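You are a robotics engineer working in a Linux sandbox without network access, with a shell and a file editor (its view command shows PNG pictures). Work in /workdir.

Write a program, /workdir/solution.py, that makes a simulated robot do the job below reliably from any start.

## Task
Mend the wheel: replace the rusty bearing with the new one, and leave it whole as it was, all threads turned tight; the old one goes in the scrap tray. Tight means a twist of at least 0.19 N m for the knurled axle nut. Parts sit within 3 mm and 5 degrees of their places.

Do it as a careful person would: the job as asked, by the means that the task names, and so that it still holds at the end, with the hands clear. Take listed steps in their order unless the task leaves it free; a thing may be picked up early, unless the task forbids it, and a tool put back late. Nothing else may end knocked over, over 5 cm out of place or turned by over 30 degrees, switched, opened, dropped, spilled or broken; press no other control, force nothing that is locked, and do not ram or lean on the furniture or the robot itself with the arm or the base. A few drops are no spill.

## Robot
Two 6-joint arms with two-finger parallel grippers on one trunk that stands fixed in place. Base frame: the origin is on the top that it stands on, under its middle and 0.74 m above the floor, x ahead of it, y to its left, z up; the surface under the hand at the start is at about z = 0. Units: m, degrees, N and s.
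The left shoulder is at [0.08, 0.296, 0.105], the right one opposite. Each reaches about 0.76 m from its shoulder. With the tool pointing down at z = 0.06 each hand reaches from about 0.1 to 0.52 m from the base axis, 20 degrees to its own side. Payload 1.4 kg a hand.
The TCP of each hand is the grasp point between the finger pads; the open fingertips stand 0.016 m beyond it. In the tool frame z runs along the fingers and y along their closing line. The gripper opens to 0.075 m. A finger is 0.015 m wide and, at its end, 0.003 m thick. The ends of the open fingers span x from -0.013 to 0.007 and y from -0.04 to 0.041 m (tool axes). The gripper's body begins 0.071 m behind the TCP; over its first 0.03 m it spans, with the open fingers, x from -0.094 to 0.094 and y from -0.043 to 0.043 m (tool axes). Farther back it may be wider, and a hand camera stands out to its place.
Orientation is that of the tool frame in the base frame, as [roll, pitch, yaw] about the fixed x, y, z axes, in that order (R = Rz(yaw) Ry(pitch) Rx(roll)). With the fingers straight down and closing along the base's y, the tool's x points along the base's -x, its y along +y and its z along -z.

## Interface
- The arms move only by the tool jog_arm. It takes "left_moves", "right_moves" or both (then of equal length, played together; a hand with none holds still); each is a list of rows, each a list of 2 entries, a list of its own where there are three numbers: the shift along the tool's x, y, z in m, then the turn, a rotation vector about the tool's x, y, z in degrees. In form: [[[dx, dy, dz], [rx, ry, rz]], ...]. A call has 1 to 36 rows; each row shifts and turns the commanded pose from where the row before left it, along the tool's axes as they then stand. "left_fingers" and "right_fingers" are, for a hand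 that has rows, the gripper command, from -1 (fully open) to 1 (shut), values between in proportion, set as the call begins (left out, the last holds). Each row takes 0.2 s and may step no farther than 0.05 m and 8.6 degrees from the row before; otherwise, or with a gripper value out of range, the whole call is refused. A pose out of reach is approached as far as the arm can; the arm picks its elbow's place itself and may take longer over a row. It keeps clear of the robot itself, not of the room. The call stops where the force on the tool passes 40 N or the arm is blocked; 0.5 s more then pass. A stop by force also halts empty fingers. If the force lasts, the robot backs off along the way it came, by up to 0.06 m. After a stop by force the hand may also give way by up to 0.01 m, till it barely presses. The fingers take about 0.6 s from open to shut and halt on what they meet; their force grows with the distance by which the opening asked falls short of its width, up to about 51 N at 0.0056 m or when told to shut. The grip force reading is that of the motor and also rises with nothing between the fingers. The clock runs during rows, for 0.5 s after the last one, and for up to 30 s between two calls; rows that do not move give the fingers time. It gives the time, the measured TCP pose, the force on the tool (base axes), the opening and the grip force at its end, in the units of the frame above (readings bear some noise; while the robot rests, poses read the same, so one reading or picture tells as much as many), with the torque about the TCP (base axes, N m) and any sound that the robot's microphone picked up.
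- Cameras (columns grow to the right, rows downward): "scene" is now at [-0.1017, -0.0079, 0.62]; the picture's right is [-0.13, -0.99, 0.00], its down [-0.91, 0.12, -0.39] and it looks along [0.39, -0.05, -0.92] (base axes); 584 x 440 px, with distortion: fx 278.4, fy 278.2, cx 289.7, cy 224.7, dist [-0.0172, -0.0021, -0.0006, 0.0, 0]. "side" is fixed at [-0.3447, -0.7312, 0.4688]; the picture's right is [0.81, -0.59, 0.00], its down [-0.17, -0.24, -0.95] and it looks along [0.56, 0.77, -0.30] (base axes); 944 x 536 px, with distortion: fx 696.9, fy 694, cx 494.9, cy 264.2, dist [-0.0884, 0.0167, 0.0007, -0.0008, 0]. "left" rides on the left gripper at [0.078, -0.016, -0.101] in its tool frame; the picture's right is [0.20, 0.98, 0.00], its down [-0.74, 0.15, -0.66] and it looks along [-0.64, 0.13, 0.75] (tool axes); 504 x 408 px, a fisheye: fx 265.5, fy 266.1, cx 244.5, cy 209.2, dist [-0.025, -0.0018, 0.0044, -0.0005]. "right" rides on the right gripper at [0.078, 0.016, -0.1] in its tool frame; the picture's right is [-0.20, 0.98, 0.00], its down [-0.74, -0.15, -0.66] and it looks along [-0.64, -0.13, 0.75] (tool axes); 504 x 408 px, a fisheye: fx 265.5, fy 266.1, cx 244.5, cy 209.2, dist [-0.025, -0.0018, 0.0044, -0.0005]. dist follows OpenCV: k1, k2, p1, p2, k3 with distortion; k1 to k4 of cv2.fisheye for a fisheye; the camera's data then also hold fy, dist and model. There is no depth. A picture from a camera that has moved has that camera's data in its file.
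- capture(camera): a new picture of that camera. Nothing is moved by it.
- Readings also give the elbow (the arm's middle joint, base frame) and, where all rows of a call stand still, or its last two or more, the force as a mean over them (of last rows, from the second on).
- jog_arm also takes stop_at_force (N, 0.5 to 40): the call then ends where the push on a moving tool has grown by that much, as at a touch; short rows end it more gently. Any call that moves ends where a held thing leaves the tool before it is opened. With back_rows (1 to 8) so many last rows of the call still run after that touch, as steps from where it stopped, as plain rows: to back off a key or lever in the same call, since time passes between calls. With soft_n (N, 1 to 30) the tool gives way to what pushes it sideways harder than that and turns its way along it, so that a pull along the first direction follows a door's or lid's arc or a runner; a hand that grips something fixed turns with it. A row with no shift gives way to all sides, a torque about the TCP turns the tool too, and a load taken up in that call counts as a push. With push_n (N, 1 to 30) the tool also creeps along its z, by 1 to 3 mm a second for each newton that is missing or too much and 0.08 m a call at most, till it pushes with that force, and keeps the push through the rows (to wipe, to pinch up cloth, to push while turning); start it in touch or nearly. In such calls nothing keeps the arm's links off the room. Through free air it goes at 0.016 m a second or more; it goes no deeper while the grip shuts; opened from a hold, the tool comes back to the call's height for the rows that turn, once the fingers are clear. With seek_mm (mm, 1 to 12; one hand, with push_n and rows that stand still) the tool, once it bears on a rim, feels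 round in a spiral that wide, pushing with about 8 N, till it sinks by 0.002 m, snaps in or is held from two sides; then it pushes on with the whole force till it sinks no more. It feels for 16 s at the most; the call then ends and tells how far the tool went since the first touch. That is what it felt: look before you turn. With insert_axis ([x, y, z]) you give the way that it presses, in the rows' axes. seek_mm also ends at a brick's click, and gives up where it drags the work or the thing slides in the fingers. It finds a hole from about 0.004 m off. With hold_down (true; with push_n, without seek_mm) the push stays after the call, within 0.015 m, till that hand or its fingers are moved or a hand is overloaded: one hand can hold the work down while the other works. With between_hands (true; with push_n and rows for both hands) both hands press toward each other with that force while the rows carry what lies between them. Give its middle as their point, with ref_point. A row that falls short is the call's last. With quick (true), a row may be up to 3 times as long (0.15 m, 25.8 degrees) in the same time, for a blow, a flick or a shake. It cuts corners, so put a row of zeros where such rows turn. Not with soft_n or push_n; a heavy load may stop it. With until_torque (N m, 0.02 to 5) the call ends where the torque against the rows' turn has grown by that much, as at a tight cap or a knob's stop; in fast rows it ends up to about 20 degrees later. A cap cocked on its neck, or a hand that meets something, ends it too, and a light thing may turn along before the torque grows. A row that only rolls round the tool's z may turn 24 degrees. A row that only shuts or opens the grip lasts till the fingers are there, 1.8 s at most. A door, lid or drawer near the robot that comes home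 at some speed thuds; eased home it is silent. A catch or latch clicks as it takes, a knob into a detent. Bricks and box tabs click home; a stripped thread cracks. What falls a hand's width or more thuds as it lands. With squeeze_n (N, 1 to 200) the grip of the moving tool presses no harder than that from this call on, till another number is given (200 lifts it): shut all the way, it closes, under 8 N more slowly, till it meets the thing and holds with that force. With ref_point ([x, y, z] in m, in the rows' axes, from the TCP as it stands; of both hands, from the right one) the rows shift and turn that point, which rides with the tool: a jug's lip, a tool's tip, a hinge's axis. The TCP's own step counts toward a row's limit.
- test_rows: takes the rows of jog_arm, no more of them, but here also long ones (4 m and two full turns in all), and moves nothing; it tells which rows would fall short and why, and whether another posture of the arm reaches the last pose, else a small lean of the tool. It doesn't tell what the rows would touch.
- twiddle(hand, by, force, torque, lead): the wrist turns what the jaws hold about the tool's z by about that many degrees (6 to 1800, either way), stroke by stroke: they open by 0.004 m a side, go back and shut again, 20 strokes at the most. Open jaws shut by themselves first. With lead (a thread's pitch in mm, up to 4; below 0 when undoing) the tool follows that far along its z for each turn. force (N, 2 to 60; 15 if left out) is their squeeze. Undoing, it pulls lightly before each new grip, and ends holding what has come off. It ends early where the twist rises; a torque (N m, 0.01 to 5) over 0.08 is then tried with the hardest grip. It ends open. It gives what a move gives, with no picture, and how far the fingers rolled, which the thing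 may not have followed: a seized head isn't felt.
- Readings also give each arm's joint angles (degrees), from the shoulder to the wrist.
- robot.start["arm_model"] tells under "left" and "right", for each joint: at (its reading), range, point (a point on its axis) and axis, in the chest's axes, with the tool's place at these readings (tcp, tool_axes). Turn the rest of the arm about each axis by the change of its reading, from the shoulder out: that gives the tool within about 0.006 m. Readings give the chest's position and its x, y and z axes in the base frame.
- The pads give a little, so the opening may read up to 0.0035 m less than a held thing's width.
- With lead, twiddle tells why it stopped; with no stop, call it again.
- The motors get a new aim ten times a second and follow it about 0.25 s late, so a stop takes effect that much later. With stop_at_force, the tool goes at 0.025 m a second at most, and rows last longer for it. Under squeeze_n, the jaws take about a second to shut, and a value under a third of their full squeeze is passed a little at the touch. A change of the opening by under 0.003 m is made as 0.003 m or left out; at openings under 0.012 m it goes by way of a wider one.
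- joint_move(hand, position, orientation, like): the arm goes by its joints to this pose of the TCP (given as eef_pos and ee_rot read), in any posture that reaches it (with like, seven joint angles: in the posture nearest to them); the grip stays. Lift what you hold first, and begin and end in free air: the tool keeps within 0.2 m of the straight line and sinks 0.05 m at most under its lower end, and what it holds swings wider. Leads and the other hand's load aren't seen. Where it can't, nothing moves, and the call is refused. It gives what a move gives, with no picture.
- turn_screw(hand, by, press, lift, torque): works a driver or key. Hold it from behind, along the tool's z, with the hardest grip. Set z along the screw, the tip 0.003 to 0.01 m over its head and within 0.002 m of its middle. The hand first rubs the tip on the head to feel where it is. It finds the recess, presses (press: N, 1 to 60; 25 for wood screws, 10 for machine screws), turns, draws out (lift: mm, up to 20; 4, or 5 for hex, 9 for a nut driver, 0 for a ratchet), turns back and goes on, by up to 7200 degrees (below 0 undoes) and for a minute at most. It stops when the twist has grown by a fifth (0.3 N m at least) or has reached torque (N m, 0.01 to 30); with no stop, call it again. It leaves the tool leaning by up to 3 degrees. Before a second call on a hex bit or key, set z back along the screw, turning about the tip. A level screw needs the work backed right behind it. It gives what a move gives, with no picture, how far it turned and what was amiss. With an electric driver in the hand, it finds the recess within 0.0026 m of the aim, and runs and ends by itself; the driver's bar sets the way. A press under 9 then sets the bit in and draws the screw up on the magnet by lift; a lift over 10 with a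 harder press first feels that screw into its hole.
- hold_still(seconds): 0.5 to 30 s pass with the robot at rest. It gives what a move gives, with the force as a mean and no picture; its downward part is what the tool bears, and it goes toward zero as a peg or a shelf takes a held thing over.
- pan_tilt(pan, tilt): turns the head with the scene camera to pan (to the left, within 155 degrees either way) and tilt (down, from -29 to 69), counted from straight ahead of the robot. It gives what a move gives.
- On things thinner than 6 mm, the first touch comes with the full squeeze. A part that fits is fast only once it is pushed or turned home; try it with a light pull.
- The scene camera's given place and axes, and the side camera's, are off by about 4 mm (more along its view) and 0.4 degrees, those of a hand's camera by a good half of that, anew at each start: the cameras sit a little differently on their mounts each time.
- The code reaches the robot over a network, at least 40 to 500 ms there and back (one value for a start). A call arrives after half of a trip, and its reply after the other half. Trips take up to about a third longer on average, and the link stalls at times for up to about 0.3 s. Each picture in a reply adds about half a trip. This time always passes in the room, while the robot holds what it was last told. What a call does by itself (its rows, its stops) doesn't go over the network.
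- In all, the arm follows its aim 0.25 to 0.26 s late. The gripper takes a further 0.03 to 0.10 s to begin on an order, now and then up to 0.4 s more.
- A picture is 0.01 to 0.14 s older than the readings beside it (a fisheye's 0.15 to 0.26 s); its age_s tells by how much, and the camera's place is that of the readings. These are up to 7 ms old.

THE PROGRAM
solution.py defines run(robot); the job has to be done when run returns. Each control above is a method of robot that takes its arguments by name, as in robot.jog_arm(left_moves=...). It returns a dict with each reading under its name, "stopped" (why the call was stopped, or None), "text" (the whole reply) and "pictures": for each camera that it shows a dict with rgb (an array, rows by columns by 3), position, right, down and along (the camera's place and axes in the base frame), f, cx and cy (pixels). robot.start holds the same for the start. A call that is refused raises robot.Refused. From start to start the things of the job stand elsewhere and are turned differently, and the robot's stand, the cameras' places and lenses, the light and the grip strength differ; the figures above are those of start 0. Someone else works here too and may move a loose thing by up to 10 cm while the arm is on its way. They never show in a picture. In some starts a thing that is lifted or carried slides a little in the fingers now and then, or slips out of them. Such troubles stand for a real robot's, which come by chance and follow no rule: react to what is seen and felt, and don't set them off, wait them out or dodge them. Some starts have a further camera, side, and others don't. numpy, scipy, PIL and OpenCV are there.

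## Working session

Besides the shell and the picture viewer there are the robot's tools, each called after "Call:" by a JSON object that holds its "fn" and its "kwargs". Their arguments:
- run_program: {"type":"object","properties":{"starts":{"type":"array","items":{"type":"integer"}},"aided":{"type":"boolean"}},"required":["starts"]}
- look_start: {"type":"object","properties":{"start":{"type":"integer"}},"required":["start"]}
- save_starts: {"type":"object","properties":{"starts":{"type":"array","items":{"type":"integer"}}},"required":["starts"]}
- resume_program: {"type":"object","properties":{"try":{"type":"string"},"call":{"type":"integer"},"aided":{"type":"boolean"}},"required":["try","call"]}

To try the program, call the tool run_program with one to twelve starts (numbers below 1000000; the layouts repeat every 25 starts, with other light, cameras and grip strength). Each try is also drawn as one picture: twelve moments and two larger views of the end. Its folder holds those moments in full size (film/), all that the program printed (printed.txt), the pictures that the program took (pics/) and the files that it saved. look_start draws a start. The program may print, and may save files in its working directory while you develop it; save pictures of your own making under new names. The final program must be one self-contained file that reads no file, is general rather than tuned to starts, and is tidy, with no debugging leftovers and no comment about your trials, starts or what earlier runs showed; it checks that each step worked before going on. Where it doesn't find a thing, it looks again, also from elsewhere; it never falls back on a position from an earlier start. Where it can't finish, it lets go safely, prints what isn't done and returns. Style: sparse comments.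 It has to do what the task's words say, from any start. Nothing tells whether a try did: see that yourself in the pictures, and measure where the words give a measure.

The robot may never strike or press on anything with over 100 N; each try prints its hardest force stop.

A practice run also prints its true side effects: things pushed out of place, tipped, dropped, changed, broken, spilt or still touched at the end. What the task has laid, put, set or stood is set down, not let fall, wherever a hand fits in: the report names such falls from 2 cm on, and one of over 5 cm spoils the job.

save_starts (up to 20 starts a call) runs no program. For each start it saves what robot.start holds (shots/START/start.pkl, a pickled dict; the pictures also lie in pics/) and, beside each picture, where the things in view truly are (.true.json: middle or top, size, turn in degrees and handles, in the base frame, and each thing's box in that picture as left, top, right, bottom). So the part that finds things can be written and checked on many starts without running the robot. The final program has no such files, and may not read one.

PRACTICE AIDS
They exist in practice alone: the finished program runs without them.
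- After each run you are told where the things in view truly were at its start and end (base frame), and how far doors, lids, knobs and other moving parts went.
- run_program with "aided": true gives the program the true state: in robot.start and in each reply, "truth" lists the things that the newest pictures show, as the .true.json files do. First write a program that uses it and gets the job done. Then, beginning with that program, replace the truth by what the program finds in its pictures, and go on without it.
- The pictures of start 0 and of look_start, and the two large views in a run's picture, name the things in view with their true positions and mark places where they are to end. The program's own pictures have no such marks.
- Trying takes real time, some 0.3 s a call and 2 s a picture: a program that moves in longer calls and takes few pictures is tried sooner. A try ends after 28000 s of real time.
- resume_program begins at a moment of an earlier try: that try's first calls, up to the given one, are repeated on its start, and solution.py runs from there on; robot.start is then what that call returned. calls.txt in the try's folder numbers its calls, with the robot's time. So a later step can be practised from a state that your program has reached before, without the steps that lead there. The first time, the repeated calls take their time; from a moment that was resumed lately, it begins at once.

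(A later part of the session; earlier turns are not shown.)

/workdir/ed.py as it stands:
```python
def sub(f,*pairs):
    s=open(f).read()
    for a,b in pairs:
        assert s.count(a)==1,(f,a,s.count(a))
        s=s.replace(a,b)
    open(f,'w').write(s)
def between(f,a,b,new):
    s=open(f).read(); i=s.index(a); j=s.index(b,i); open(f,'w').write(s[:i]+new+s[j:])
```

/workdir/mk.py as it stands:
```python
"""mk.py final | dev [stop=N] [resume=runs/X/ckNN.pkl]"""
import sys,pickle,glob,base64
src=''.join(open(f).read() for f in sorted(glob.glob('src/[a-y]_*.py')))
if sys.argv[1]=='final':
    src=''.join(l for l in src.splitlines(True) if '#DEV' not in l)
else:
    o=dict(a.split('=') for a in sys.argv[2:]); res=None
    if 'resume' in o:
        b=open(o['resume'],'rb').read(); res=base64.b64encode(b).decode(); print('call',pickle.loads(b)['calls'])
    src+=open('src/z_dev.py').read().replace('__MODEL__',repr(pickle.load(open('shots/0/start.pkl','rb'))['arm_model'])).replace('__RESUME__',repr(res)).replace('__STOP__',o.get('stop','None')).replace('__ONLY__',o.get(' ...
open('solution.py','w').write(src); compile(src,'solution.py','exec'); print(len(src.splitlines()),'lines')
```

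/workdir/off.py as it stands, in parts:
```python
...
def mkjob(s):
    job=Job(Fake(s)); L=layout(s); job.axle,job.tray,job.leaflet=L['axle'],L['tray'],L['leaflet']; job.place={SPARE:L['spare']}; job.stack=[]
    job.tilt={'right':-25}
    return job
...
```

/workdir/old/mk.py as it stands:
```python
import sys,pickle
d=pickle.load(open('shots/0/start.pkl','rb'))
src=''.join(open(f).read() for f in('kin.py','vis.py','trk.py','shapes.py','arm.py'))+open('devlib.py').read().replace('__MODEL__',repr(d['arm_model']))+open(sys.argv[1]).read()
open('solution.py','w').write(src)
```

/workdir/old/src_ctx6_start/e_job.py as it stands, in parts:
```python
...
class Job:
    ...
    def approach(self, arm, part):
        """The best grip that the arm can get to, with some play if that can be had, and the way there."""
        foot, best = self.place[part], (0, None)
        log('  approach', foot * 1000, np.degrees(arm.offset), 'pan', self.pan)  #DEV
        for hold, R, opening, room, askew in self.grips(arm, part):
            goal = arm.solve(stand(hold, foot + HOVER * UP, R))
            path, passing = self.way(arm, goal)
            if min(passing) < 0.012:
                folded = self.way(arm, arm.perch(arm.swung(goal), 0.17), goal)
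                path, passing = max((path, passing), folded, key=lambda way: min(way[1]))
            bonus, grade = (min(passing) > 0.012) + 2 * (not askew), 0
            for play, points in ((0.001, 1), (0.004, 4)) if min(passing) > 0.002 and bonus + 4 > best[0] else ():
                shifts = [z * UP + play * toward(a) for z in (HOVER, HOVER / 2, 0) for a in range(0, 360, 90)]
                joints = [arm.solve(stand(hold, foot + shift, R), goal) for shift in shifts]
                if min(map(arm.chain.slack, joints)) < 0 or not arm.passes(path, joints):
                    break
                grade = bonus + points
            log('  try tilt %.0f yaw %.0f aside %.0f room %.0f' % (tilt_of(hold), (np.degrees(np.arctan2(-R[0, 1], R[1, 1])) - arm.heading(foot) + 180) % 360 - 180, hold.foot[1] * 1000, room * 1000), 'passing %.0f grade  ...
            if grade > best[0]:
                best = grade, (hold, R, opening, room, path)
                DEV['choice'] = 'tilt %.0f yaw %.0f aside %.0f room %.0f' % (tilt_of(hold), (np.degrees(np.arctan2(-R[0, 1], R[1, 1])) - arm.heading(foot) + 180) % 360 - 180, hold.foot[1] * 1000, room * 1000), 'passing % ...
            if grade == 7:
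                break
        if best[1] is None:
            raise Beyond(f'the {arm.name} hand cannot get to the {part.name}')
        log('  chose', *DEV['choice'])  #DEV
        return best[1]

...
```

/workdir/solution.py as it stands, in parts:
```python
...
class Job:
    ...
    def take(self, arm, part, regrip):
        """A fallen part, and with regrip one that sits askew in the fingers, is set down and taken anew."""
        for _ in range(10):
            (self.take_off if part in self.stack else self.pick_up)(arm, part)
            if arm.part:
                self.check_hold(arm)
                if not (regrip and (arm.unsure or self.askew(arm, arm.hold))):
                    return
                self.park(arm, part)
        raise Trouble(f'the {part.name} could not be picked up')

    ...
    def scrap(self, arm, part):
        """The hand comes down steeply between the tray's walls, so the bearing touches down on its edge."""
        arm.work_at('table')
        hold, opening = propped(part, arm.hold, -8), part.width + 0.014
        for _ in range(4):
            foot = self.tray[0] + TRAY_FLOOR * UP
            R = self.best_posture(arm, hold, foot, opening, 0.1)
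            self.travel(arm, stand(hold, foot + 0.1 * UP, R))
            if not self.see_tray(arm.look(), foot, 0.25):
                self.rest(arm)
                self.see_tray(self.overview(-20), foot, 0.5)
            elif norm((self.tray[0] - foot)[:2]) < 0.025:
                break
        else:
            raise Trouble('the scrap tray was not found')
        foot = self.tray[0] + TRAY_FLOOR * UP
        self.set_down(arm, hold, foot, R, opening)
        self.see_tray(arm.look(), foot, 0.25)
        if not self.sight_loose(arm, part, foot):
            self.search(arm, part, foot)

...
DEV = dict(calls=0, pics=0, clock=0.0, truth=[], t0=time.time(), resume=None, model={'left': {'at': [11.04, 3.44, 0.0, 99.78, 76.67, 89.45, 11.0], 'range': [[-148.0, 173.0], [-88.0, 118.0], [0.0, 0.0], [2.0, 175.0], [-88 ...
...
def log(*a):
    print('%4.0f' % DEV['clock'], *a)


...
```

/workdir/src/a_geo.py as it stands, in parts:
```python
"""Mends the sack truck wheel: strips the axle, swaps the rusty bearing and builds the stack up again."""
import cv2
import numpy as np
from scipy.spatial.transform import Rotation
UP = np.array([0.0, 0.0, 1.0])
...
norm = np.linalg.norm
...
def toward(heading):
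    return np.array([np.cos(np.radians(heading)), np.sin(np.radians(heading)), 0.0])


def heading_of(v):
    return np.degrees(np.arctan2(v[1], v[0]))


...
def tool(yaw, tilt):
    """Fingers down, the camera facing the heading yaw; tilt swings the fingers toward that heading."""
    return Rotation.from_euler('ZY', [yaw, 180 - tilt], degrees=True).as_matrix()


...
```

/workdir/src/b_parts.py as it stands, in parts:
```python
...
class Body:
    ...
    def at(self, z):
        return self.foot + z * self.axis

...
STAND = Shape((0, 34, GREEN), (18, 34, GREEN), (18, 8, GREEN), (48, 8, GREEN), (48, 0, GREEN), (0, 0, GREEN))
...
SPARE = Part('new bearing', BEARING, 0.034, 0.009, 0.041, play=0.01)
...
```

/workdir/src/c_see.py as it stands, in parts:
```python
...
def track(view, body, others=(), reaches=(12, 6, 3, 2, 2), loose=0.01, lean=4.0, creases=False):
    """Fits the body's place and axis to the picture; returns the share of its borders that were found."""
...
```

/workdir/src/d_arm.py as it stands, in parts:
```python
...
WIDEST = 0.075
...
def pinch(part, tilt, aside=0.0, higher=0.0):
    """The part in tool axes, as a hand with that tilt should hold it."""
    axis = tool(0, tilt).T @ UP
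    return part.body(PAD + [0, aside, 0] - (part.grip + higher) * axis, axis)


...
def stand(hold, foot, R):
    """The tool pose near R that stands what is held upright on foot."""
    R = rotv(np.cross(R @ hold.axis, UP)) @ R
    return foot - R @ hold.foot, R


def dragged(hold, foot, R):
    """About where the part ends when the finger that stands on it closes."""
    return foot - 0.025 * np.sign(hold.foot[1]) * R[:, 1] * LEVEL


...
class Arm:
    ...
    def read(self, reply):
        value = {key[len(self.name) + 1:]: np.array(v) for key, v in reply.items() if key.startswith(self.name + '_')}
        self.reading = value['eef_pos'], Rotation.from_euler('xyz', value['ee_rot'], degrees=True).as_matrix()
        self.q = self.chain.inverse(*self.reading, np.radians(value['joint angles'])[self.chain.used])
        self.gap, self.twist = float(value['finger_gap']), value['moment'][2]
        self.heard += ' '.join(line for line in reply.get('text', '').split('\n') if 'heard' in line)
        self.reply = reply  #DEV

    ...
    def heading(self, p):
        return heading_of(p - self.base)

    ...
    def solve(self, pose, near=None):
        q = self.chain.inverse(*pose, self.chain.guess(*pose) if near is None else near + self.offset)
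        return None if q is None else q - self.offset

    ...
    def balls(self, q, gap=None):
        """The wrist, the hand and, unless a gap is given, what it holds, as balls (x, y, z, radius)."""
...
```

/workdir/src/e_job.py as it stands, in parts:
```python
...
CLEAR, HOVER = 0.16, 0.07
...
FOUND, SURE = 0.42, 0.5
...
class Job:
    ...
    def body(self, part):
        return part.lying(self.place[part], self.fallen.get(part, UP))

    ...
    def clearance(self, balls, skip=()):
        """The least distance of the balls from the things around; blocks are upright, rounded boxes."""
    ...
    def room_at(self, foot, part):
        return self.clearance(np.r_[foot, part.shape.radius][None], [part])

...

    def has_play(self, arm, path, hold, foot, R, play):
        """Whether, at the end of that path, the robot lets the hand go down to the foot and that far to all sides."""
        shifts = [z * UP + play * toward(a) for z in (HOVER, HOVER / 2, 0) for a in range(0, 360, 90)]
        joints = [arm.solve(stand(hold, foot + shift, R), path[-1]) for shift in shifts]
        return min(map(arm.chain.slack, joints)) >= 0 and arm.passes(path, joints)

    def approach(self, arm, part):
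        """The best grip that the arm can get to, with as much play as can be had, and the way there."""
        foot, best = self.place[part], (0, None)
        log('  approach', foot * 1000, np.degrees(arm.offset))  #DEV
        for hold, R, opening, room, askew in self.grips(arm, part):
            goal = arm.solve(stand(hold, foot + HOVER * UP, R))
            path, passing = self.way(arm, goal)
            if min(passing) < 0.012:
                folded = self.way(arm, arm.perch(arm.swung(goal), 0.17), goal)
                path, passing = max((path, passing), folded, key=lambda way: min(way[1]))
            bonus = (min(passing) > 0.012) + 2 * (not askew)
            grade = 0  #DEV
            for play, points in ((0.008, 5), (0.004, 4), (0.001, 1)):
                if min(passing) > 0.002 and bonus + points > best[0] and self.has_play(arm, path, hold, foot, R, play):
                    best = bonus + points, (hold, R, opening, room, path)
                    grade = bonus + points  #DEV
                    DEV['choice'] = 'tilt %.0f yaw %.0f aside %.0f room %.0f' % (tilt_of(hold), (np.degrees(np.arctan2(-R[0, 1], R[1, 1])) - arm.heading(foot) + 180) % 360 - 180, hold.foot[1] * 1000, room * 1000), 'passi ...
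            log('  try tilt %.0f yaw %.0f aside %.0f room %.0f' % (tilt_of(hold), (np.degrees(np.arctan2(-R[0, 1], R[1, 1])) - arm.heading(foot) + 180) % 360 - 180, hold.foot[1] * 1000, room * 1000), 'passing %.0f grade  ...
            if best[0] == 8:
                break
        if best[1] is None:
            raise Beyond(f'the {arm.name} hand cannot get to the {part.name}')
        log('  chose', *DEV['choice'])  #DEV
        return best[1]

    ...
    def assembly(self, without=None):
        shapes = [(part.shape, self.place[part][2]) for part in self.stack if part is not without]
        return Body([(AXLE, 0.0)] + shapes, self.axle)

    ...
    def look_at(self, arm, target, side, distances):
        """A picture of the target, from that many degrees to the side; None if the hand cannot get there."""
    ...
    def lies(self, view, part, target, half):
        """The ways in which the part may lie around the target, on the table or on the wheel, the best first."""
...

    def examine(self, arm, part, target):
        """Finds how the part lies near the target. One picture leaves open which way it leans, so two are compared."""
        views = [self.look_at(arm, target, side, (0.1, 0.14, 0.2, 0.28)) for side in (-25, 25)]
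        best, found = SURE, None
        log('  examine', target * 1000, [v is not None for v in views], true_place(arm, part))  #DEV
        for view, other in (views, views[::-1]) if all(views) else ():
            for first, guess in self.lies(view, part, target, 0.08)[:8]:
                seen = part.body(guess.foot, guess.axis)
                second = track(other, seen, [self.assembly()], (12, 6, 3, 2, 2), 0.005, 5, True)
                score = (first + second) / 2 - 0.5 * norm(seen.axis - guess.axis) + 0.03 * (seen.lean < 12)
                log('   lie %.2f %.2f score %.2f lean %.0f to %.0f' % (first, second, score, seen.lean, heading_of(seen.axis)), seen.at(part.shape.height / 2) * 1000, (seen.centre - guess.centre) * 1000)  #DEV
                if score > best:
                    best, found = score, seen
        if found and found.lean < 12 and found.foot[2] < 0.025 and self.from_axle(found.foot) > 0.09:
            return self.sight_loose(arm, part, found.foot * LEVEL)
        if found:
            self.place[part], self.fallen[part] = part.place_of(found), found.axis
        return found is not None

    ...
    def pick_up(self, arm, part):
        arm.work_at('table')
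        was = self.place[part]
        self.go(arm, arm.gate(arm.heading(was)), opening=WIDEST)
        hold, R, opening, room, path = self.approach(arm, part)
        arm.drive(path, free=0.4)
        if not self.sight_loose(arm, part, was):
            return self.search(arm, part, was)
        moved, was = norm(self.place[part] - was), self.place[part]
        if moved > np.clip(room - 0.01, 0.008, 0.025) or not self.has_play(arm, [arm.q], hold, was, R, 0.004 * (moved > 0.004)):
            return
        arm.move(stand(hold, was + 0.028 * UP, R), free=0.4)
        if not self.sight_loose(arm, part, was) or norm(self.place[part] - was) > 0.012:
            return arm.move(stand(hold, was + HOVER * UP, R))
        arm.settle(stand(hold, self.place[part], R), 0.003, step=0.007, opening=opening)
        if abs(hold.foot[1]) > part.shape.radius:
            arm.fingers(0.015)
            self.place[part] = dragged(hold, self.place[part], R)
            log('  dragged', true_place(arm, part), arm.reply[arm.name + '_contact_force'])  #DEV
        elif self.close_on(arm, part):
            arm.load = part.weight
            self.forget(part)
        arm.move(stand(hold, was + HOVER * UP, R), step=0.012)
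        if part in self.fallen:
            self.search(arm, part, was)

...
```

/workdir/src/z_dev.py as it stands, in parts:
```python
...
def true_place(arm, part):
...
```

```bash
cd /workdir; for s in 0 3 10 13 16 17 23 18 43 7 5 19; do echo "== $s"; grep -v "  try\|route\|fit axle\|camera\|postures\|tray\|step 0\|settle\|fit hold" runs/046_start$s/log.txt | cut -c1-170 | head -24; done
```

```text
== 0
  16 survey [164.  60.   0.] (array([ 0.3, -0.2,  0. ]), 90) (array([0.3, 0.1, 0. ]), 0) [ 0.  -0.1  0. ]
  50   approach [  44. -118.    0.] [-0.2  0.9 -0.8  0.4 -1.5  1.4]
  50   chose tilt -25 yaw 100 aside 0 room 14 passing 28 grade 8
  76   fit new bearing q=1.00 [-14.8   3.7   4.4] [ 0.4 -0.3] pic 11
  84   approach [  31.2 -117.8    0. ] [-0.2  1.2  0.  -0.  -1.7  1.7]
  84   chose tilt -25 yaw 110 aside 0 room 23 passing 24 grade 8
 100   fit new bearing q=0.99 [-0.9 -0.3  0.8] [ 0.1 -0. ] pic 12
 102   fit new bearing q=0.95 [ 0.2 -2.6  0.2] [ 0.3 -0.9] pic 13
 106   grip new bearing gap 40.3 51.1 TRUE [  39 -123    0] t0 y-163
 121 HOLDING TRUE [169  48 158] t3 y-64
The wheel is mended.
== 3
  18 survey [162.   2.   0.] (array([ 0.3, -0.3,  0. ]), 90) (array([0.3, 0.1, 0. ]), 4) [ 0.1 -0.2  0. ]
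  55   approach [ 122. -192.    0.] [ 3.8 -0.5 -0.5 -3.2 -0.1 -3.7]
  55   chose tilt -25 yaw -40 aside 0 room 7 passing 39 grade 8
  85   fit new bearing q=0.89 [ 8.1 -0.1  1.2] [-0.1 -0. ] pic 11
  88   fit new bearing q=0.96 [ 1.5  0.5 -0.7] [-0.2  0.1] pic 12
  95   grip new bearing gap 40.7 59.5 TRUE [ 123 -197    0] t0 y80
 107 HOLDING TRUE [168  -2 153] t0 y7
The wheel is mended.
== 10
  15 survey [162.  48.   0.] (array([ 0.3, -0.2,  0. ]), 90) (array([ 0.4, -0. ,  0. ]), 4) [ 0.  -0.1  0. ]
  48   approach [  34. -110.    0.] [ 1.6 -0.4  0.1 -0.8  0.9 -1.6]
  48   chose tilt -35 yaw 110 aside 0 room 21 passing 18 grade 8
  64   fit new bearing q=0.69 [3.4 6.1 4.1] [ 0.  -0.2] pic 11
  66   fit new bearing q=0.78 [-0.7 -0.4  0.9] [-0.1 -0. ] pic 12
  69   grip new bearing gap 40.2 57.0 TRUE [  36 -110    0] t0 y129
  84 HOLDING TRUE [169  46 158] t1 y-125
The wheel is mended.
== 13
  17 survey [164. -42.   0.] (array([ 0.3, -0.3,  0. ]), 90) (array([0.3, 0.1, 0. ]), -18) [ 0.  -0.1  0. ]
  52   approach [  30. -140.    0.] [ 3.5  1.  -1.1 -1.9  0.4 -2.1]
  52   chose tilt -25 yaw 70 aside 8 room 14 passing 21 grade 4
 122   fit new bearing q=0.95 [-10.4   0.3   3.2] [ 0.1 -0.1] pic 11
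 130   approach [  20.1 -141.5    0. ] [ 3.5  1.4 -0.6 -2.3  0.3 -1.9]
 130   chose tilt -25 yaw 70 aside 8 room 14 passing 22 grade 8
 157   fit new bearing q=0.85 [-0.8  0.  -1. ] [-0. -0.] pic 12
 160   fit new bearing q=0.85 [-0.7 -2.1 -0.2] [ 0.4 -0.8] pic 13
 163   grip new bearing gap 40.1 55.9 TRUE [  30 -136    0] t0 y-112
 178 HOLDING TRUE [165 -53 157] t2 y13
The wheel is mended.
== 16
  18 survey [166.  50.   0.] (array([ 0.2, -0.1,  0. ]), 90) (array([0.3, 0.1, 0. ]), 4) [ 0.  -0.1  0. ]
  58   approach [  20. -126.    0.] [-1.6  1.  -0.2  3.4  1.8  2.2]
  58   chose tilt -25 yaw 100 aside 0 room 28 passing 27 grade 8
  69   fit new bearing q=0.99 [-11.9   9.9   6. ] [ 0.1 -0.1] pic 11
  72   fit new bearing q=0.96 [-0.9 -0.8  0.7] [ 0.1 -0.4] pic 12
  77   grip new bearing gap 40.1 51.8 TRUE [  18 -125    0] t0 y39
  93 HOLDING TRUE [169  47 158] t1 y149
The wheel is mended.
== 17
  18 survey [164. -52.   0.] (array([ 0.3, -0.3,  0. ]), 90) (array([ 0.4, -0.1,  0. ]), 6) [-0.  -0.1  0. ]
  56   approach [  -2. -118.    0.] [-0.8  0.   0.2  1.8  1.7 -0.4]
  56   chose tilt -25 yaw 90 aside 0 room 25 passing 21 grade 8
  67   fit new bearing q=0.86 [-9.9  9.5  5.3] [ 0.6 -0.6] pic 11
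  70   fit new bearing q=0.84 [ 0.6 -1.   0.8] [ 0.6 -0.5] pic 12
  75   grip new bearing gap 41.0 58.2 TRUE [  -3 -111    0] t0 y-131
  81   !! heard: thud stopped in row 7 (right hand): the held thing left the tool; the commanded pose is now the measured one gap 0.0
  81   gap change 41.0 -> 0.0 41.4
new bearing: the new bearing slipped out
  90   sweep [ -49.6 -153.2    0. ] True
  90    glimpse 0.67 [ -41.1 -129.6    8. ]
  99   examine [ -41.1 -129.6    8. ] [False, True] TRUE [ -30 -137    0] t0 y-150
 103   sweep [  3.2 -87.6   0. ] True
 103    glimpse 0.52 [ -41.8 -123.7   11.5]
 103   examine [ -41.8 -123.7   11.5] [False, False] TRUE [ -30 -137    0] t0 y-150
 110   sweep [ 160.  -104.1    0. ] True
 110    glimpse 0.61 [ 7.7 67.7 -5.1]
 128   examine [ 7.7 67.7 -5.1] [True, True] TRUE [165 -50  92] t0 y-90
 128    lie 0.77 0.23 score 0.49 lean 55 to 176 [-34.5  67.5  16. ] [-3.7 -0.6 -3.2]
 128    lie 0.72 0.22 score 0.45 lean 53 to 175 [-26.9  71.7  28.2] [-1.4  1.5  2.7]
 128    lie 0.71 0.31 score 0.50 lean 82 to -145 [-32.3  81.5  16.3] [-4.7  4.1  4.6]
 128    lie 0.67 0.20 score 0.42 lean 55 to 170 [ 9.7 14.8 28. ] [0.3 3.8 5.7]
 128    lie 0.66 0.04 score 0.34 lean 50 to 162 [ 5.7 13.6 12.3] [ 0.7 -0.5 -0.1]
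 128    lie 0.58 0.13 score 0.35 lean 42 to -171 [ 9.3 26.5 26.3] [1.5 2.7 4.8]
== 23
  20 survey [162.  48.   0.] (array([ 0.3, -0.2,  0. ]), 90) (array([ 0.4, -0.1,  0. ]), 0) [ 0.1 -0.1  0. ]
  62   approach [  66. -112.    0.] [ 0.9  0.2 -0.3  1.   1.8  0.6]
  62   chose tilt -25 yaw -100 aside 0 room 27 passing 40 grade 8
  68   fit new bearing q=0.76 [-5.2 -3.9 -0.1] [-0.  -0.1] pic 11
  71   fit new bearing q=0.92 [0.1 1.3 0.7] [ 0.2 -0.3] pic 12
  76   grip new bearing gap 40.9 57.1 TRUE [  64 -113    0] t0 y42
  89 HOLDING TRUE [167  48 157] t0 y7
The wheel is mended.
== 18
  15 survey [164.   2.   0.] (array([ 0.3, -0.3,  0. ]), 90) (array([0.3, 0.1, 0. ]), 0) [ 0.  -0.2  0. ]
  49   approach [   8. -212.    0.] [ 2.7  0.2 -0.9 -1.6  1.1 -1. ]
  49   chose tilt -25 yaw 100 aside 55 room 40 passing 27 grade 2
  79   fit new bearing q=0.94 [ 4.7 -1.1  4.6] [-0.3 -0. ] pic 11
  89   approach [  12.5 -214.6    0. ] [ 2.7  0.1 -0.1 -2.5  0.9 -0.2]
new bearing: the right hand cannot get to the new bearing
 113   approach [  12.5 -214.6    0. ] [-0.6  0.4  0.1  1.6  0.5 -0.3]
new bearing: the left hand cannot get to the new bearing
 129   approach [  12.5 -214.6    0. ] [ 2.7  0.1 -0.1 -2.5  0.9 -0.2]
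new bearing: the right hand cannot get to the new bearing
Traceback (most recent call last):
  File "solution.py", line 1731, in run
    _run(Spy(robot))
    ~~~~^^^^^^^^^^^^
  File "solution.py", line 1598, in run
    if skip_step(job, i, name): continue  #DEV
       ~~~~~~~~~^^^^^^^^^^^^^^
  File "solution.py", line 1711, in skip_step
    job.shift(job.right, SPARE, job.put_on)
    ~~~~~~~~~^^^^^^^^^^^^^^^^^^^^^^^^^^^^^^
  File "solution.py", line 1561, in shift
    raise Trouble(f'the {part.name} could not be put in its place')
<run_path>.Trouble: the new bearing could not be put in its place

== 43
  19 survey [164.  -4.   0.] (array([ 0.3, -0.3,  0. ]), 90) (array([0.3, 0.1, 0. ]), 0) [ 0.  -0.2  0. ]
  62   approach [   6. -216.    0.] [ 1.9 -0.8 -0.2 -1.1  1.2 -1.9]
  62   chose tilt -25 yaw 100 aside 55 room 38 passing 31 grade 6
 149   fit new bearing q=0.98 [12.9  3.8  5.8] [-0.2  0.3] pic 11
 160   approach [  19.1 -214.3    0. ] [ 1.9 -0.9  1.  -2.3  1.  -0.8]
new bearing: the right hand cannot get to the new bearing
 234   approach [  19.1 -214.3    0. ] [-0.2  1.5 -1.2  1.5  0.5 -0.1]
new bearing: the left hand cannot get to the new bearing
 266   approach [  19.1 -214.3    0. ] [ 1.9 -0.9  1.  -2.3  1.  -0.8]
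new bearing: the right hand cannot get to the new bearing
Traceback (most recent call last):
  File "solution.py", line 1731, in run
    _run(Spy(robot))
    ~~~~^^^^^^^^^^^^
  File "solution.py", line 1598, in run
    if skip_step(job, i, name): continue  #DEV
       ~~~~~~~~~^^^^^^^^^^^^^^
  File "solution.py", line 1711, in skip_step
    job.shift(job.right, SPARE, job.put_on)
    ~~~~~~~~~^^^^^^^^^^^^^^^^^^^^^^^^^^^^^^
  File "solution.py", line 1561, in shift
    raise Trouble(f'the {part.name} could not be put in its place')
<run_path>.Trouble: the new bearing could not be put in its place

== 7
  16 survey [160. 100.   0.] (array([ 0.3, -0.2,  0. ]), 90) (array([0.4, 0.1, 0. ]), 8) [ 0.1 -0.   0. ]
  52   approach [ 90. -30.   0.] [-3.1 -0.2  1.6  5.4 -0.3  1.1]
  52   chose tilt -25 yaw -130 aside 0 room 20 passing 19 grade 8
  60   fit new bearing q=0.99 [-11.7   1.3  -3.6] [ 0.1 -0. ] pic 11
  66   approach [ 79.2 -26.2   0. ] [-3.2 -0.3  1.   5.7 -0.4  0.8]
  66   chose tilt -25 yaw -100 aside 0 room 10 passing 17 grade 8
  74   fit new bearing q=0.98 [-2.1 -1.3 -0.1] [-0.  -0.1] pic 12
  76   fit new bearing q=0.98 [-0.9  0.5  0.6] [-0.2 -0.2] pic 13
  80   grip new bearing gap 40.6 56.6 TRUE [ 90 -31   0] t0 y-79
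  92 HOLDING TRUE [172  97 159] t1 y-110
The wheel is mended.
== 5
  16 survey [160.  48.   0.] (array([ 0.3, -0.2,  0. ]), 90) (array([0.3, 0.1, 0. ]), -4) [ 0.2 -0.2  0. ]
  52   approach [ 160. -194.    0.] [ 1.4  0.1 -0.1  0.7  2.3 -0.2]
  52   chose tilt -25 yaw -80 aside -8 room 2 passing 38 grade 8
  80   fit new bearing q=0.97 [-5.1 -3.   1.6] [-0.2  0.3] pic 11
  83   fit new bearing q=0.90 [ 0.7 -0.1 -2.3] [ 0.1 -0.1] pic 12
  91   grip new bearing gap 0.0 34.3 TRUE [ 161 -194    0] t0 y-138
  98   approach [ 156.  -196.9    0. ] [ 1.4 -0.1 -0.1  0.7  2.2 -0.1]
  98   chose tilt -19 yaw 50 aside 0 room 5 passing 36 grade 7
 128   fit new bearing q=0.72 [3.4 1.3 2.9] [-0.1  0.2] pic 14
 130   fit new bearing q=0.71 [0.7 0.3 0.2] [0.3 0.1] pic 15
 135   grip new bearing gap 40.8 54.8 TRUE [ 158 -195    0] t0 y-138
 145 HOLDING TRUE [163  49 156] t1 y79
The wheel is mended.
== 19
  15 survey [160. 100.   0.] (array([ 0.3, -0.2,  0. ]), 90) (array([0.3, 0.2, 0. ]), -8) [ 0.1 -0.   0. ]
  48   approach [114. -16.   0.] [ 0.9  0.4 -0.4  1.9  2.4  1.4]
  48   chose tilt -25 yaw -130 aside 8 room 13 passing 13 grade 8
  56   fit new bearing q=0.99 [-5.3 -1.2 -0.8] [0.  0.1] pic 11
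  58   fit new bearing q=0.90 [-0.   0.2 -0.7] [-0.3 -0.4] pic 12
  62   grip new bearing gap 40.6 59.4 TRUE [108 -23   0] t0 y150
  75 HOLDING TRUE [168  97 158] t1 y157
The wheel is mended.
```

```bash
cd /workdir && grep -v "route" runs/046_start17/log.txt | cut -c1-170 | sed -n 42,80p; grep -A400 " 160   approach" runs/046_start43/log.txt | grep "aside 55\|aside -55" | cut -c1-170 | head -20;  grep -A400 " 160   approach" runs/046_start43/log.txt | grep "try" | cut -c1-170 | awk 'NR%6==0' | head -30
```

```text
 136   sweep [164. -52.   0.] True
 136    glimpse 0.70 [-11.4  -0.1   4.7]
 150   examine [-11.4  -0.1   4.7] [True, True] TRUE [165 -50  92] t0 y-90
 150    lie 0.90 0.02 score 0.46 lean 18 to 94 [46.8 90.   7.4] [-1.4 -1.2 -1.2]
 150    lie 0.88 0.04 score 0.46 lean 17 to 97 [48.3 84.7 10.9] [ 0.  -0.5 -0.7]
 150    lie 0.71 0.11 score 0.41 lean 17 to 67 [19.2 86.8 10.8] [ 0.2 -0.6 -1. ]
 150    lie 0.59 0.02 score 0.30 lean 14 to 124 [49.2 77.5 22.8] [-1.4 -1.1 -1. ]
 150    lie 0.52 0.06 score 0.32 lean 4 to -83 [16.7 77.3 26. ] [-0.8 -1.8 -2. ]
 150    lie 0.50 0.05 score 0.27 lean 30 to 98 [40.5 73.1  1.4] [-0.2 -1.6 -1.9]
 150    lie 0.48 0.11 score 0.32 lean 11 to 62 [20.8 82.2 18.6] [ 3.  -1.2 -3.2]
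 150    lie 0.47 0.12 score 0.29 lean 23 to 12 [-2.2 92.4 24.5] [-0.6 -0.8 -0.8]
 150    lie 0.47 0.02 score 0.25 lean 44 to -178 [-58.1 -64.5  14.7] [1.6 0.  0.7]
 161   sweep [-64.1 163.5   0. ] True
 161    glimpse 0.65 [ 26.  115.2  12. ]
 175   examine [ 26.  115.2  12. ] [True, True] TRUE [165 -50  92] t0 y-90
 175    lie 1.00 0.00 score 0.50 lean 35 to 90 [57.6 79.8 11.8] [-0. -0. -0.]
 175    lie 0.98 0.00 score 0.49 lean 35 to 90 [57.4 80.9 11.1] [ 0. -0. -0.]
 175    lie 0.78 0.00 score 0.39 lean 34 to 70 [46.6 88.7  5.5] [ 0.  0. -0.]
 175    lie 0.76 0.10 score 0.42 lean 53 to 10 [-16.9  41.1   7. ] [-1.7 -2.2  0.2]
 175    lie 0.64 0.10 score 0.37 lean 50 to 9 [-17.2  39.2  14. ] [-1.   2.1  0.8]
 175    lie 0.61 0.00 score 0.30 lean 22 to 81 [49.6 83.6 12.9] [0. 0. 0.]
 175    lie 0.59 0.19 score 0.37 lean 88 to 156 [-30.4  44.3  20.1] [-2.5 -4.2  0.6]
 175    lie 0.55 0.21 score 0.36 lean 84 to 160 [-32.   59.4  14.7] [-4.3  3.9  3.2]
 185   approach [57.6 80.3  3.5] [-0.7  0.2  0.4  2.2  1.8 -2.5]
 185   try tilt 5 yaw 0 aside 0 room 9 passing 11 grade 0 35 rows row 32: the arm would meet the robot's body; short by 0.006 m and 0.0 degre
 185   try tilt 5 yaw -10 aside 0 room 3 passing 14 grade 0 35 rows row 28: the arm would meet the robot's body; short by 0.009 m and 0.0 degre
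 185   try tilt -5 yaw 20 aside 0 room 3 passing 8 grade 0 27 rows row 14: the arm would meet the other arm; short by 0.016 m and 2.0 degrees;
 185   try tilt -5 yaw -20 aside 0 room 2 passing 20 grade 0 26 rows row 13: the arm would meet the other arm; short by 0.003 m and 0.0 degrees;
new bearing: the right hand cannot get to the new bearing
 198   approach [57.6 80.3  3.5] [-1.4  2.  -0.9  3.6  1.  -0.4]
 198   try tilt 45 yaw 20 aside 0 room 9 passing 8 grade 0 29 rows row 26: the arm would meet the robot's body; short by 0.028 m and 3.0 degre
 198   try tilt 35 yaw -10 aside 0 room 8 passing 7 grade 0 26 rows row 23: the arm would meet the robot's body; short by 0.017 m and 1.0 degre
 198   try tilt 35 yaw 10 aside 0 room 6 passing 7 grade 0 27 rows row 24: the arm would meet the robot's body; short by 0.027 m and 2.0 degre
 198   try tilt 25 yaw -10 aside 0 room 12 passing 18 grade 0 26 rows row 23: the arm would meet the robot's body; short by 0.011 m and 1.0 degre
 198   try tilt 35 yaw 0 aside 0 room 3 passing 3 grade 0 27 rows row 24: the arm would meet the robot's body; short by 0.021 m and 2.0 degre
 198   try tilt 25 yaw 0 aside 0 room 4 passing 14 grade 0 27 rows row 20: the arm would meet the robot's body; short by 0.012 m and 1.0 degre
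 198   try tilt 21 yaw -10 aside 0 room 8 passing 24 grade 0 26 rows row 19: the arm would meet the robot's body; short by 0.014 m and 1.0 degre
 198   try tilt 21 yaw -10 aside 8 room 8 passing 22 grade 0 27 rows row 20: the arm would meet the robot's body; short by 0.021 m and 1.0 degre
 198   try tilt 21 yaw -10 aside -8 room 8 passing 27 grade 0 26 rows row 23: the arm would meet the robot's body; short by 0.032 m and 2.0 degre
 160   try tilt -25 yaw 100 aside 55 room 33 passing 27 grade 0 36 rows row 32: the arm would meet the robot's body; short by 0.006 m and 0.0 degre
 160   try tilt -25 yaw 90 aside 55 room 36 passing 28 grade 0 36 rows row 32: the arm would meet the robot's body; short by 0.007 m and 1.0 degre
 160   try tilt -25 yaw 110 aside 55 room 29 passing 26 grade 0 36 rows row 32: the arm would meet the robot's body; short by 0.005 m and 0.0 degre
 160   try tilt -25 yaw 80 aside 55 room 40 passing 29 grade 0 36 rows row 32: the arm would meet the robot's body; short by 0.009 m and 1.0 degre
 160   try tilt -25 yaw 70 aside 55 room 44 passing 30 grade 0 36 rows row 31: the arm would meet the robot's body; short by 0.005 m and 1.0 degre
 160   try tilt -25 yaw 60 aside 55 room 40 passing 31 grade 0 36 rows row 29: the arm would meet the robot's body; short by 0.014 m and 1.0 degre
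 160   try tilt -25 yaw 50 aside 55 room 30 passing 32 grade 0 36 rows row 29: the arm would meet the robot's body; short by 0.016 m and 1.0 degre
 160   try tilt -25 yaw -120 aside -55 room 24 passing 25 grade 0 26 rows row 19: the arm would meet the robot's body; short by 0.012 m and 1.0 degre
 160   try tilt -25 yaw 120 aside 55 room 25 passing 25 grade 0 36 rows row 32: the arm would meet the robot's body; short by 0.003 m and 0.0 degre
 160   try tilt -15 yaw 70 aside 55 room 38 passing 31 grade 0 36 rows row 31: the arm would meet the robot's body; short by 0.005 m and 1.0 degre
 160   try tilt -15 yaw 60 aside 55 room 40 passing 32 grade 0 36 rows row 30: the arm would meet the robot's body; short by 0.005 m and 1.0 degre
 160   try tilt -15 yaw 50 aside 55 room 29 passing 23 grade 0 36 rows row 29: the arm would meet the robot's body; short by 0.015 m and 1.0 degre
 160   try tilt -15 yaw 80 aside 55 room 36 passing 30 grade 0 36 rows row 32: the arm would meet the robot's body; short by 0.01 m and 1.0 degree
 160   try tilt -15 yaw 90 aside 55 room 35 passing 29 grade 0 36 rows row 32: the arm would meet the robot's body; short by 0.008 m and 1.0 degre
 160   try tilt -15 yaw -90 aside -55 room 28 passing 35 grade 0 25 rows row 22: the arm would meet the robot's body; short by 0.048 m and 5.0 degre
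 160   try tilt -15 yaw 100 aside 55 room 33 passing 28 grade 0 36 rows row 32: the arm would meet the robot's body; short by 0.008 m and 1.0 degre
 160   try tilt -15 yaw -100 aside -55 room 30 passing 34 grade 0 26 rows row 23: the arm would meet the robot's body; short by 0.046 m and 5.0 degre
 160   try tilt -15 yaw 110 aside 55 room 31 passing 14 grade 0 36 rows row 32: the arm would meet the robot's body; short by 0.004 m and 0.0 degre
 160   try tilt -15 yaw 120 aside 55 room 27 passing 22 grade 0 36 rows row 36: the arm would meet the robot's body; short by 0.009 m and 1.0 degre
 160   try tilt -15 yaw -120 aside -55 room 27 passing 27 grade 0 28 rows row 21: the arm would meet the robot's body; short by 0.006 m and 1.0 degre
 160   try tilt -31 yaw 70 aside 0 room 7 passing 1 grade 0 
 160   try tilt -35 yaw 70 aside 0 room 7 passing 1 grade 0 
 160   try tilt -25 yaw -50 aside -8 room 7 passing 13 grade 0 26 rows row 13: the arm would meet the robot's body; short by 0.003 m and 1.0 degre
 160   try tilt -31 yaw 70 aside 8 room 8 passing 8 grade 0 36 rows row 23: the arm would meet the robot's body; short by 0.005 m and 2.0 degre
 160   try tilt -25 yaw 100 aside 55 room 33 passing 27 grade 0 36 rows row 32: the arm would meet the robot's body; short by 0.006 m and 0.0 degre
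 160   try tilt -25 yaw 50 aside 55 room 30 passing 32 grade 0 36 rows row 29: the arm would meet the robot's body; short by 0.016 m and 1.0 degre
 160   try tilt -15 yaw 80 aside 55 room 36 passing 30 grade 0 36 rows row 32: the arm would meet the robot's body; short by 0.01 m and 1.0 degree
 160   try tilt -15 yaw 120 aside 55 room 27 passing 22 grade 0 36 rows row 36: the arm would meet the robot's body; short by 0.009 m and 1.0 degre
 160   try tilt -15 yaw -80 aside -55 room 13 passing 36 grade 0 26 rows row 23: the arm would meet the robot's body; short by 0.044 m and 4.0 degre
 160   try tilt -25 yaw -70 aside -55 room 2 passing 40 grade 0 26 rows row 23: the arm would meet the robot's body; short by 0.015 m and 1.0 degre
 234   try tilt 35 yaw 30 aside 0 room 15 passing 23 grade 0 28 rows row 21: the arm would meet the robot's body; short by 0.022 m and 2.0 degre
 234   try tilt 45 yaw -10 aside 0 room 8 passing 1 grade 0 
 234   try tilt -25 yaw -100 aside 55 room 30 passing 3 grade 0 30 rows row 17: the arm would meet the robot's body; short by 0.011 m and 1.0 degre
 266   try tilt -25 yaw 70 aside 0 room 6 passing 1 grade 0 7 rows every row is in reach
 266   try tilt -25 yaw 60 aside 0 room 3 passing 4 grade 0 36 rows row 23: the arm would meet the robot's body; short by 0.015 m and 5.0 degre
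 266   try tilt -31 yaw 50 aside 8 room 13 passing 13 grade 0 36 rows row 24: the arm would meet the robot's body; short by 0.005 m and 1.0 degre
 266   try tilt -31 yaw 80 aside 0 room 3 passing -3 grade 0 
 266   try tilt -25 yaw 40 aside 8 room 4 passing 17 grade 0 36 rows row 28: the arm would meet the robot's body; short by 0.007 m and 0.0 degre
 266   try tilt -25 yaw 90 aside 55 room 36 passing 30 grade 0 36 rows row 32: the arm would meet the robot's body; short by 0.007 m and 1.0 degre
 266   try tilt -25 yaw -120 aside -55 room 24 passing 25 grade 0 26 rows row 19: the arm would meet the robot's body; short by 0.012 m and 1.0 degre
 266   try tilt -15 yaw 90 aside 55 room 35 passing 31 grade 0 36 rows row 32: the arm would meet the robot's body; short by 0.008 m and 1.0 degre
 266   try tilt -15 yaw -120 aside -55 room 27 passing 27 grade 0 28 rows row 21: the arm would meet the robot's body; short by 0.006 m and 1.0 degre
 266   try tilt -15 yaw -130 aside -55 room 14 passing 14 grade 0 29 rows row 22: the arm would meet the robot's body; short by 0.044 m and 4.0 degre
```

```bash
cd /workdir && cat > t_18.py <<'E'
exec(open('off.py').read().split("if __name__")[0])
job=mkjob(18); foot=job.place[SPARE]; arm=job.right; part=SPARE
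top, rim = part.shape.height + 0.002, WIDEST / 2 + part.shape.radius - 0.0035
plate=lambda P: np.hypot(norm(np.maximum(np.abs(P[:,:2]-[0.065,-0.3])-[0.035,0.1],0),axis=1),np.maximum(P[:,2]-0.035,0))
for aside in (rim,-rim):
  for what in ('slack','room','plate','gain'):
    print(aside,what); print('     '+''.join('%4d'%y for y in range(-130,131,10)))
    for tilt in (-55,-45,-35,-25,-15) if what!='gain' else (-25,):
        hold=pinch(SPARE,tilt,aside,top-part.grip); line='%4d '%tilt
        for yaw in range(-130,131,10):
            R=tool(arm.heading(foot)+yaw,tilt)
            js=[arm.solve(stand(hold,foot+z*UP,R)) for z in (0,HOVER)]
            sl=min(map(arm.chain.slack,js))
            if sl<-5: line+='   -'; continue
            hands=[arm.balls(q,0.075) for q in js]
            v={'slack':sl,'room':1000*min(job.clearance(b,[SPARE,STAND]) for b in hands),'plate':1000*(plate(hands[0])-hands[0][:,3]).min(),'gain':1000*(job.room_at(dragged(hold,foot,R),part)-job.room_at(foot,part))}[what]
            line+='%4.0f'%v
        print(line)
E
python3 t_18.py
```

```text
0.05499999999999999 slack
     -130-120-110-100 -90 -80 -70 -60 -50 -40 -30 -20 -10   0  10  20  30  40  50  60  70  80  90 100 110 120 130
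 -55    0   1   2   2   1   0  -1  -2  -3  -4  -5   -   -   -   -   -   -  -4  -3  -1   1   3   3  -4   -   -   -
 -45   -5  -3  -1   0   1   1   0  -0  -1  -1  -2  -2  -3  -3  -2  -2  -1  -0   1   2   4   6   6  -1   -   -   -
 -35    -   -  -3  -1   0   1   1   1   1   1   1   1   1   1   2   2   3   4   5   6   7   9  10   3  -3   -   -
 -25    -   -  -5  -2  -0   1   2   3   3   4   4   4   5   5   5   6   7   7   8   9  10  11  12   9   3  -3   -
 -15    -   -   -  -3  -1   1   3   4   5   6   7   7   8   9   9  10  10  11  12  12  13  13  14  14  12   7   2
0.05499999999999999 room
     -130-120-110-100 -90 -80 -70 -60 -50 -40 -30 -20 -10   0  10  20  30  40  50  60  70  80  90 100 110 120 130
 -55  -46 -45 -49 -47 -44 -42 -26 -24 -17  -7 -42   -   -   -   -   -   -  29  39  54  62  61  54  46   -   -   -
 -45  -55 -50 -50 -45 -45 -42 -27 -10   1  -8 -42 -54 -57 -52 -18  -2  15  31  38  50  62  57  51  44   -   -   -
 -35    -   - -50 -46 -47 -42 -27 -16  -7  -3 -18 -36 -46 -32 -20  -1  15  31  37  46  58  53  47  42  37   -   -
 -25    -   - -49 -42 -49 -42 -31 -31 -30 -22 -12 -16 -37 -36 -17   1  14  30  38  43  52  48  45  41  37  33   -
 -15    -   -   - -42 -48 -41 -36 -36 -36 -36 -36 -26 -14 -19 -15  -3  14  29  41  41  47  45  43  42  40  33  19
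0.05499999999999999 plate
     -130-120-110-100 -90 -80 -70 -60 -50 -40 -30 -20 -10   0  10  20  30  40  50  60  70  80  90 100 110 120 130
 -55  -13  -8  -7  -5  -1  -1  -1  -1  -1  -1  -1   -   -   -   -   -   -  11  14  17  20  23  26  29   -   -   -
 -45   -7  -1  -1  -1  -1  -1  -1  -1  -1  -1  -1  -1   5   5   6   7   9  11  14  17  19  22  25  28   -   -   -
 -35    -   -  -1  -1  -1  -1  -1  -1  -1  -1  -1  -1   5   5   6   7   9  11  14  17  20  22  25  28  31   -   -
 -25    -   -  -1  -1  -1  -1  -1  -1  -1  -1  -1  -1   5   5   6   7   9  11  14  17  20  23  26  29  31  34   -
 -15    -   -   -  -1  -1  -1  -1  -1  -1  -1  -1  -1   6   6   7   8  10  12  15  17  20  23  26  29  32  33  35
0.05499999999999999 gain
     -130-120-110-100 -90 -80 -70 -60 -50 -40 -30 -20 -10   0  10  20  30  40  50  60  70  80  90 100 110 120 130
 -25    -   - -23 -25 -25 -25 -23 -21 -18 -14 -10  -6  -1   3   7  11  15  18  20  22  24  25  25  25  24  22   -
-0.05499999999999999 slack
     -130-120-110-100 -90 -80 -70 -60 -50 -40 -30 -20 -10   0  10  20  30  40  50  60  70  80  90 100 110 120 130
 -55   11  10   8   6   5   3   1  -1  -3  -4   -   -   -   -   -   -  -5  -4  -3  -2   -   -   -   -   2   1   0
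 -45   12  11  10   9   7   6   4   3   1  -0  -1  -2  -2  -3  -3  -2  -2  -1  -1  -0   -   -   -   -  -1  -3  -5
 -35   12  13  12  11  10   9   7   6   5   4   3   2   2   1   1   1   1   1   1   1   -   -   -   -  -3   -   -
 -25   13  13  13  13  12  11  10   9   8   7   7   6   5   5   5   4   4   4   3   2  -4   -   -   -   -   -   -
 -15   13  14  14  14  14  13  13  12  12  11  10  10   9   9   8   7   7   6   5   4  -1   -   -   -   -   -   -
-0.05499999999999999 room
     -130-120-110-100 -90 -80 -70 -60 -50 -40 -30 -20 -10   0  10  20  30  40  50  60  70  80  90 100 110 120 130
 -55    8  22  18 -10 -17 -21 -28 -61 -75 -50   -   -   -   -   -   -  35  22   6 -10   -   -   -   - -49 -45 -46
 -45   20  29   9 -11  -3  -6 -39 -48 -50 -56 -41  -5  31  42  40  37  34  22   6 -10   -   -   -   - -50 -50 -55
 -35   22  30   7   0   8  -5 -16 -49 -52 -30 -21   2  32  39  31  22  13   3  -7 -16   -   -   -   - -50   -   -
 -25   21  28  19  25   8   0 -22 -41 -36 -13  11  26  27  18   8  -3 -12 -22 -30 -31 -31   -   -   -   -   -   -
 -15   19  33  40  24  10  -1 -17 -18 -11   7  30  22  10  -2 -14 -26 -36 -36 -36 -36 -36   -   -   -   -   -   -
-0.05499999999999999 plate
     -130-120-110-100 -90 -80 -70 -60 -50 -40 -30 -20 -10   0  10  20  30  40  50  60  70  80  90 100 110 120 130
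 -55   -7  -2  -1   8  13  16  20  23  27  31   -   -   -   -   -   -  24  21  18  11   -   -   -   -  -1 -13 -18
 -45   -1  -1  -1   9  13  18  23  26  29  32  35  37  35  32  29  26  23  20  18  11   -   -   -   -  -1  -8 -12
 -35   -1  -1  -1   9  13  18  23  28  31  33  35  37  35  32  29  26  23  21  18  11   -   -   -   -  -1   -   -
 -25   -1  -1   2   8  13  18  23  28  33  35  36  36  35  32  30  27  24  21  18  11  -1   -   -   -   -   -   -
 -15   -1  -1   3   8  13  18  23  28  32  36  36  35  34  33  30  27  24  21  19  12  -1   -   -   -   -   -   -
-0.05499999999999999 gain
     -130-120-110-100 -90 -80 -70 -60 -50 -40 -30 -20 -10   0  10  20  30  40  50  60  70  80  90 100 110 120 130
 -25   20  22  24  25  25  25  24  22  20  18  15  11   7   3  -1  -6 -10 -14 -18 -21 -23   -   -   -   -   -   -
```

```bash
cd /workdir && python3 - <<'E'
from ed import *
f='src/e_job.py'
sub(f,("((0.008, 5), (0.004, 4), (0.001, 1))","((0.004, 4), (0, 1))"),("if best[0] == 8:","if best[0] == 7:"),
("with as much play as can be had","with some play if that can be had"),
("""    def has_play(self, arm, path, hold, foot, R, play):
        \"\"\"Whether, at the end of that path, the robot lets the hand go down to the foot and that far to all sides.\"\"\"
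        shifts = [z * UP + play * toward(a) for z in (HOVER, HOVER / 2, 0) for a in range(0, 360, 90)]
""","""    def may_dip(self, arm, path, hold, foot, R, play=0.0):
        \"\"\"Whether, at the end of that path, the robot lets the hand go down to the foot and up, with play to all sides.\"\"\"
        shifts = [z * HOVER * UP + play * toward(a) for z in (0.5, 0, 0.25, 1) for a in range(0, 360, 90)]
"""),
("self.has_play(arm, path, hold, foot, R, play)","self.may_dip(arm, path, hold, foot, R, play)"),
("not self.has_play(arm, [arm.q], hold, was, R, 0.004 * (moved > 0.004))","not self.may_dip(arm, [arm.q], hold, was, R)"))
between(f,"    def examine(self, arm, part, target):","        if found and found.lean < 12",'''    def examine(self, arm, part, target):
        """Finds how the part lies near the target. One picture leaves open which way it leans, so two are compared."""
        looks = (self.look_at(arm, target, side, (0.1, 0.14, 0.2, 0.28)) for side in (-25, 25, 70, -70, 110, -110))
        views, best, found = list(islice(filter(None, looks), 2)), SURE, None
        log('  examine', target * 1000, len(views), true_place(arm, part))  #DEV
        for view, other in permutations(views, 2):
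            for first, guess in self.lies(view, part, target, 0.08)[:8]:
                seen = part.body(guess.foot, guess.axis)
                second = track(other, seen, [self.assembly()], (12, 6, 3, 2, 2), 0.005, 5, True)
                score = (first + second) / 2 - 0.5 * norm(seen.axis - guess.axis) + 0.03 * (seen.lean < 12)
                log('   lie %.2f %.2f score %.2f lean %.0f to %.0f' % (first, second, score, seen.lean, heading_of(seen.axis)), seen.at(part.shape.height / 2) * 1000, (seen.centre - guess.centre) * 1000)  #DEV
                if score > best and second > 0.33:
                    best, found = score, seen
''')
sub('src/a_geo.py',("import cv2\n","from itertools import islice, permutations\n\nimport cv2\n"))
E
grep -h "   lie" runs/03[0-9]_*/log.txt | awk '{print $3,$4,$6}' | awk '$3>0.5' | sort -k2 -n | head -20; grep -n "def lies" -A16 src/e_job.py
```

```text
1.00 0.00 0.55
1.00 0.06 0.53
1.00 0.06 0.53
1.00 0.06 0.53
1.00 0.07 0.53
1.00 0.08 0.54
1.00 0.09 0.54
1.00 0.09 0.54
1.00 0.09 0.55
1.00 0.10 0.55
1.00 0.11 0.55
0.95 0.12 0.53
1.00 0.16 0.57
0.75 0.36 0.55
0.76 0.36 0.56
0.77 0.36 0.56
0.71 0.37 0.53
0.69 0.42 0.55
0.70 0.43 0.54
0.73 0.43 0.56
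320:    def lies(self, view, part, target, half):
321-        """The ways in which the part may lie around the target, on the table or on the wheel, the best first."""
322-        others, fits = [self.assembly()], []
323-        axes = [UP, -UP] + [leaning(lean, a) for lean in (35, 65, 95, 130) for a in range(0, 360, 40)]
324-        if target[2] > 0.06 and part is CAP:
325-            for a in range(0, 360, 15):
326-                axes = [leaning(lean, a) for lean in (-120, -90, -60, 60, 90, 120)] + [toward(a + 90), toward(a - 90)]
327-                middle = self.axle + DISH_RADIUS * toward(a) + DISH_HEIGHT * UP
328-                fits += tumble(view, part, middle, axes, others, reaches=(8, 4, 2, 2), loose=0.002, lean=8)
329-        else:
330-            for foot in self.candidates(view, part, target, half, 0.085 * (target[2] > 0.06))[:3]:
331-                fits += tumble(view, part, foot + 0.012 * UP, axes, others, reaches=(16, 8, 4, 3, 2, 2), loose=0.02, lean=20)
332-        return sorted([(quality, seen) for quality, seen in fits if quality > FOUND and -0.02 < seen.centre[2] < 0.13
333-                       and self.off_leaflet(seen.centre[None])[0] > -0.01], key=lambda fit: -fit[0])
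334-
335-    def examine(self, arm, part, target):
336-        """Finds how the part lies near the target. One picture leaves open which way it leans, so two are compared."""
```

```bash
cd /workdir && cat > mkonly.sh <<'E'
python3 mk.py dev only=1 && python3 - <<'F'
s=open('/workdir/solution.py').read()
s=s.replace("        for _ in range(10):\n            try:","        for _ in range(4):\n            try:")
open('/workdir/solution.py','w').write(s)
F
E
sh mkonly.sh
```

```text
1739 lines
```

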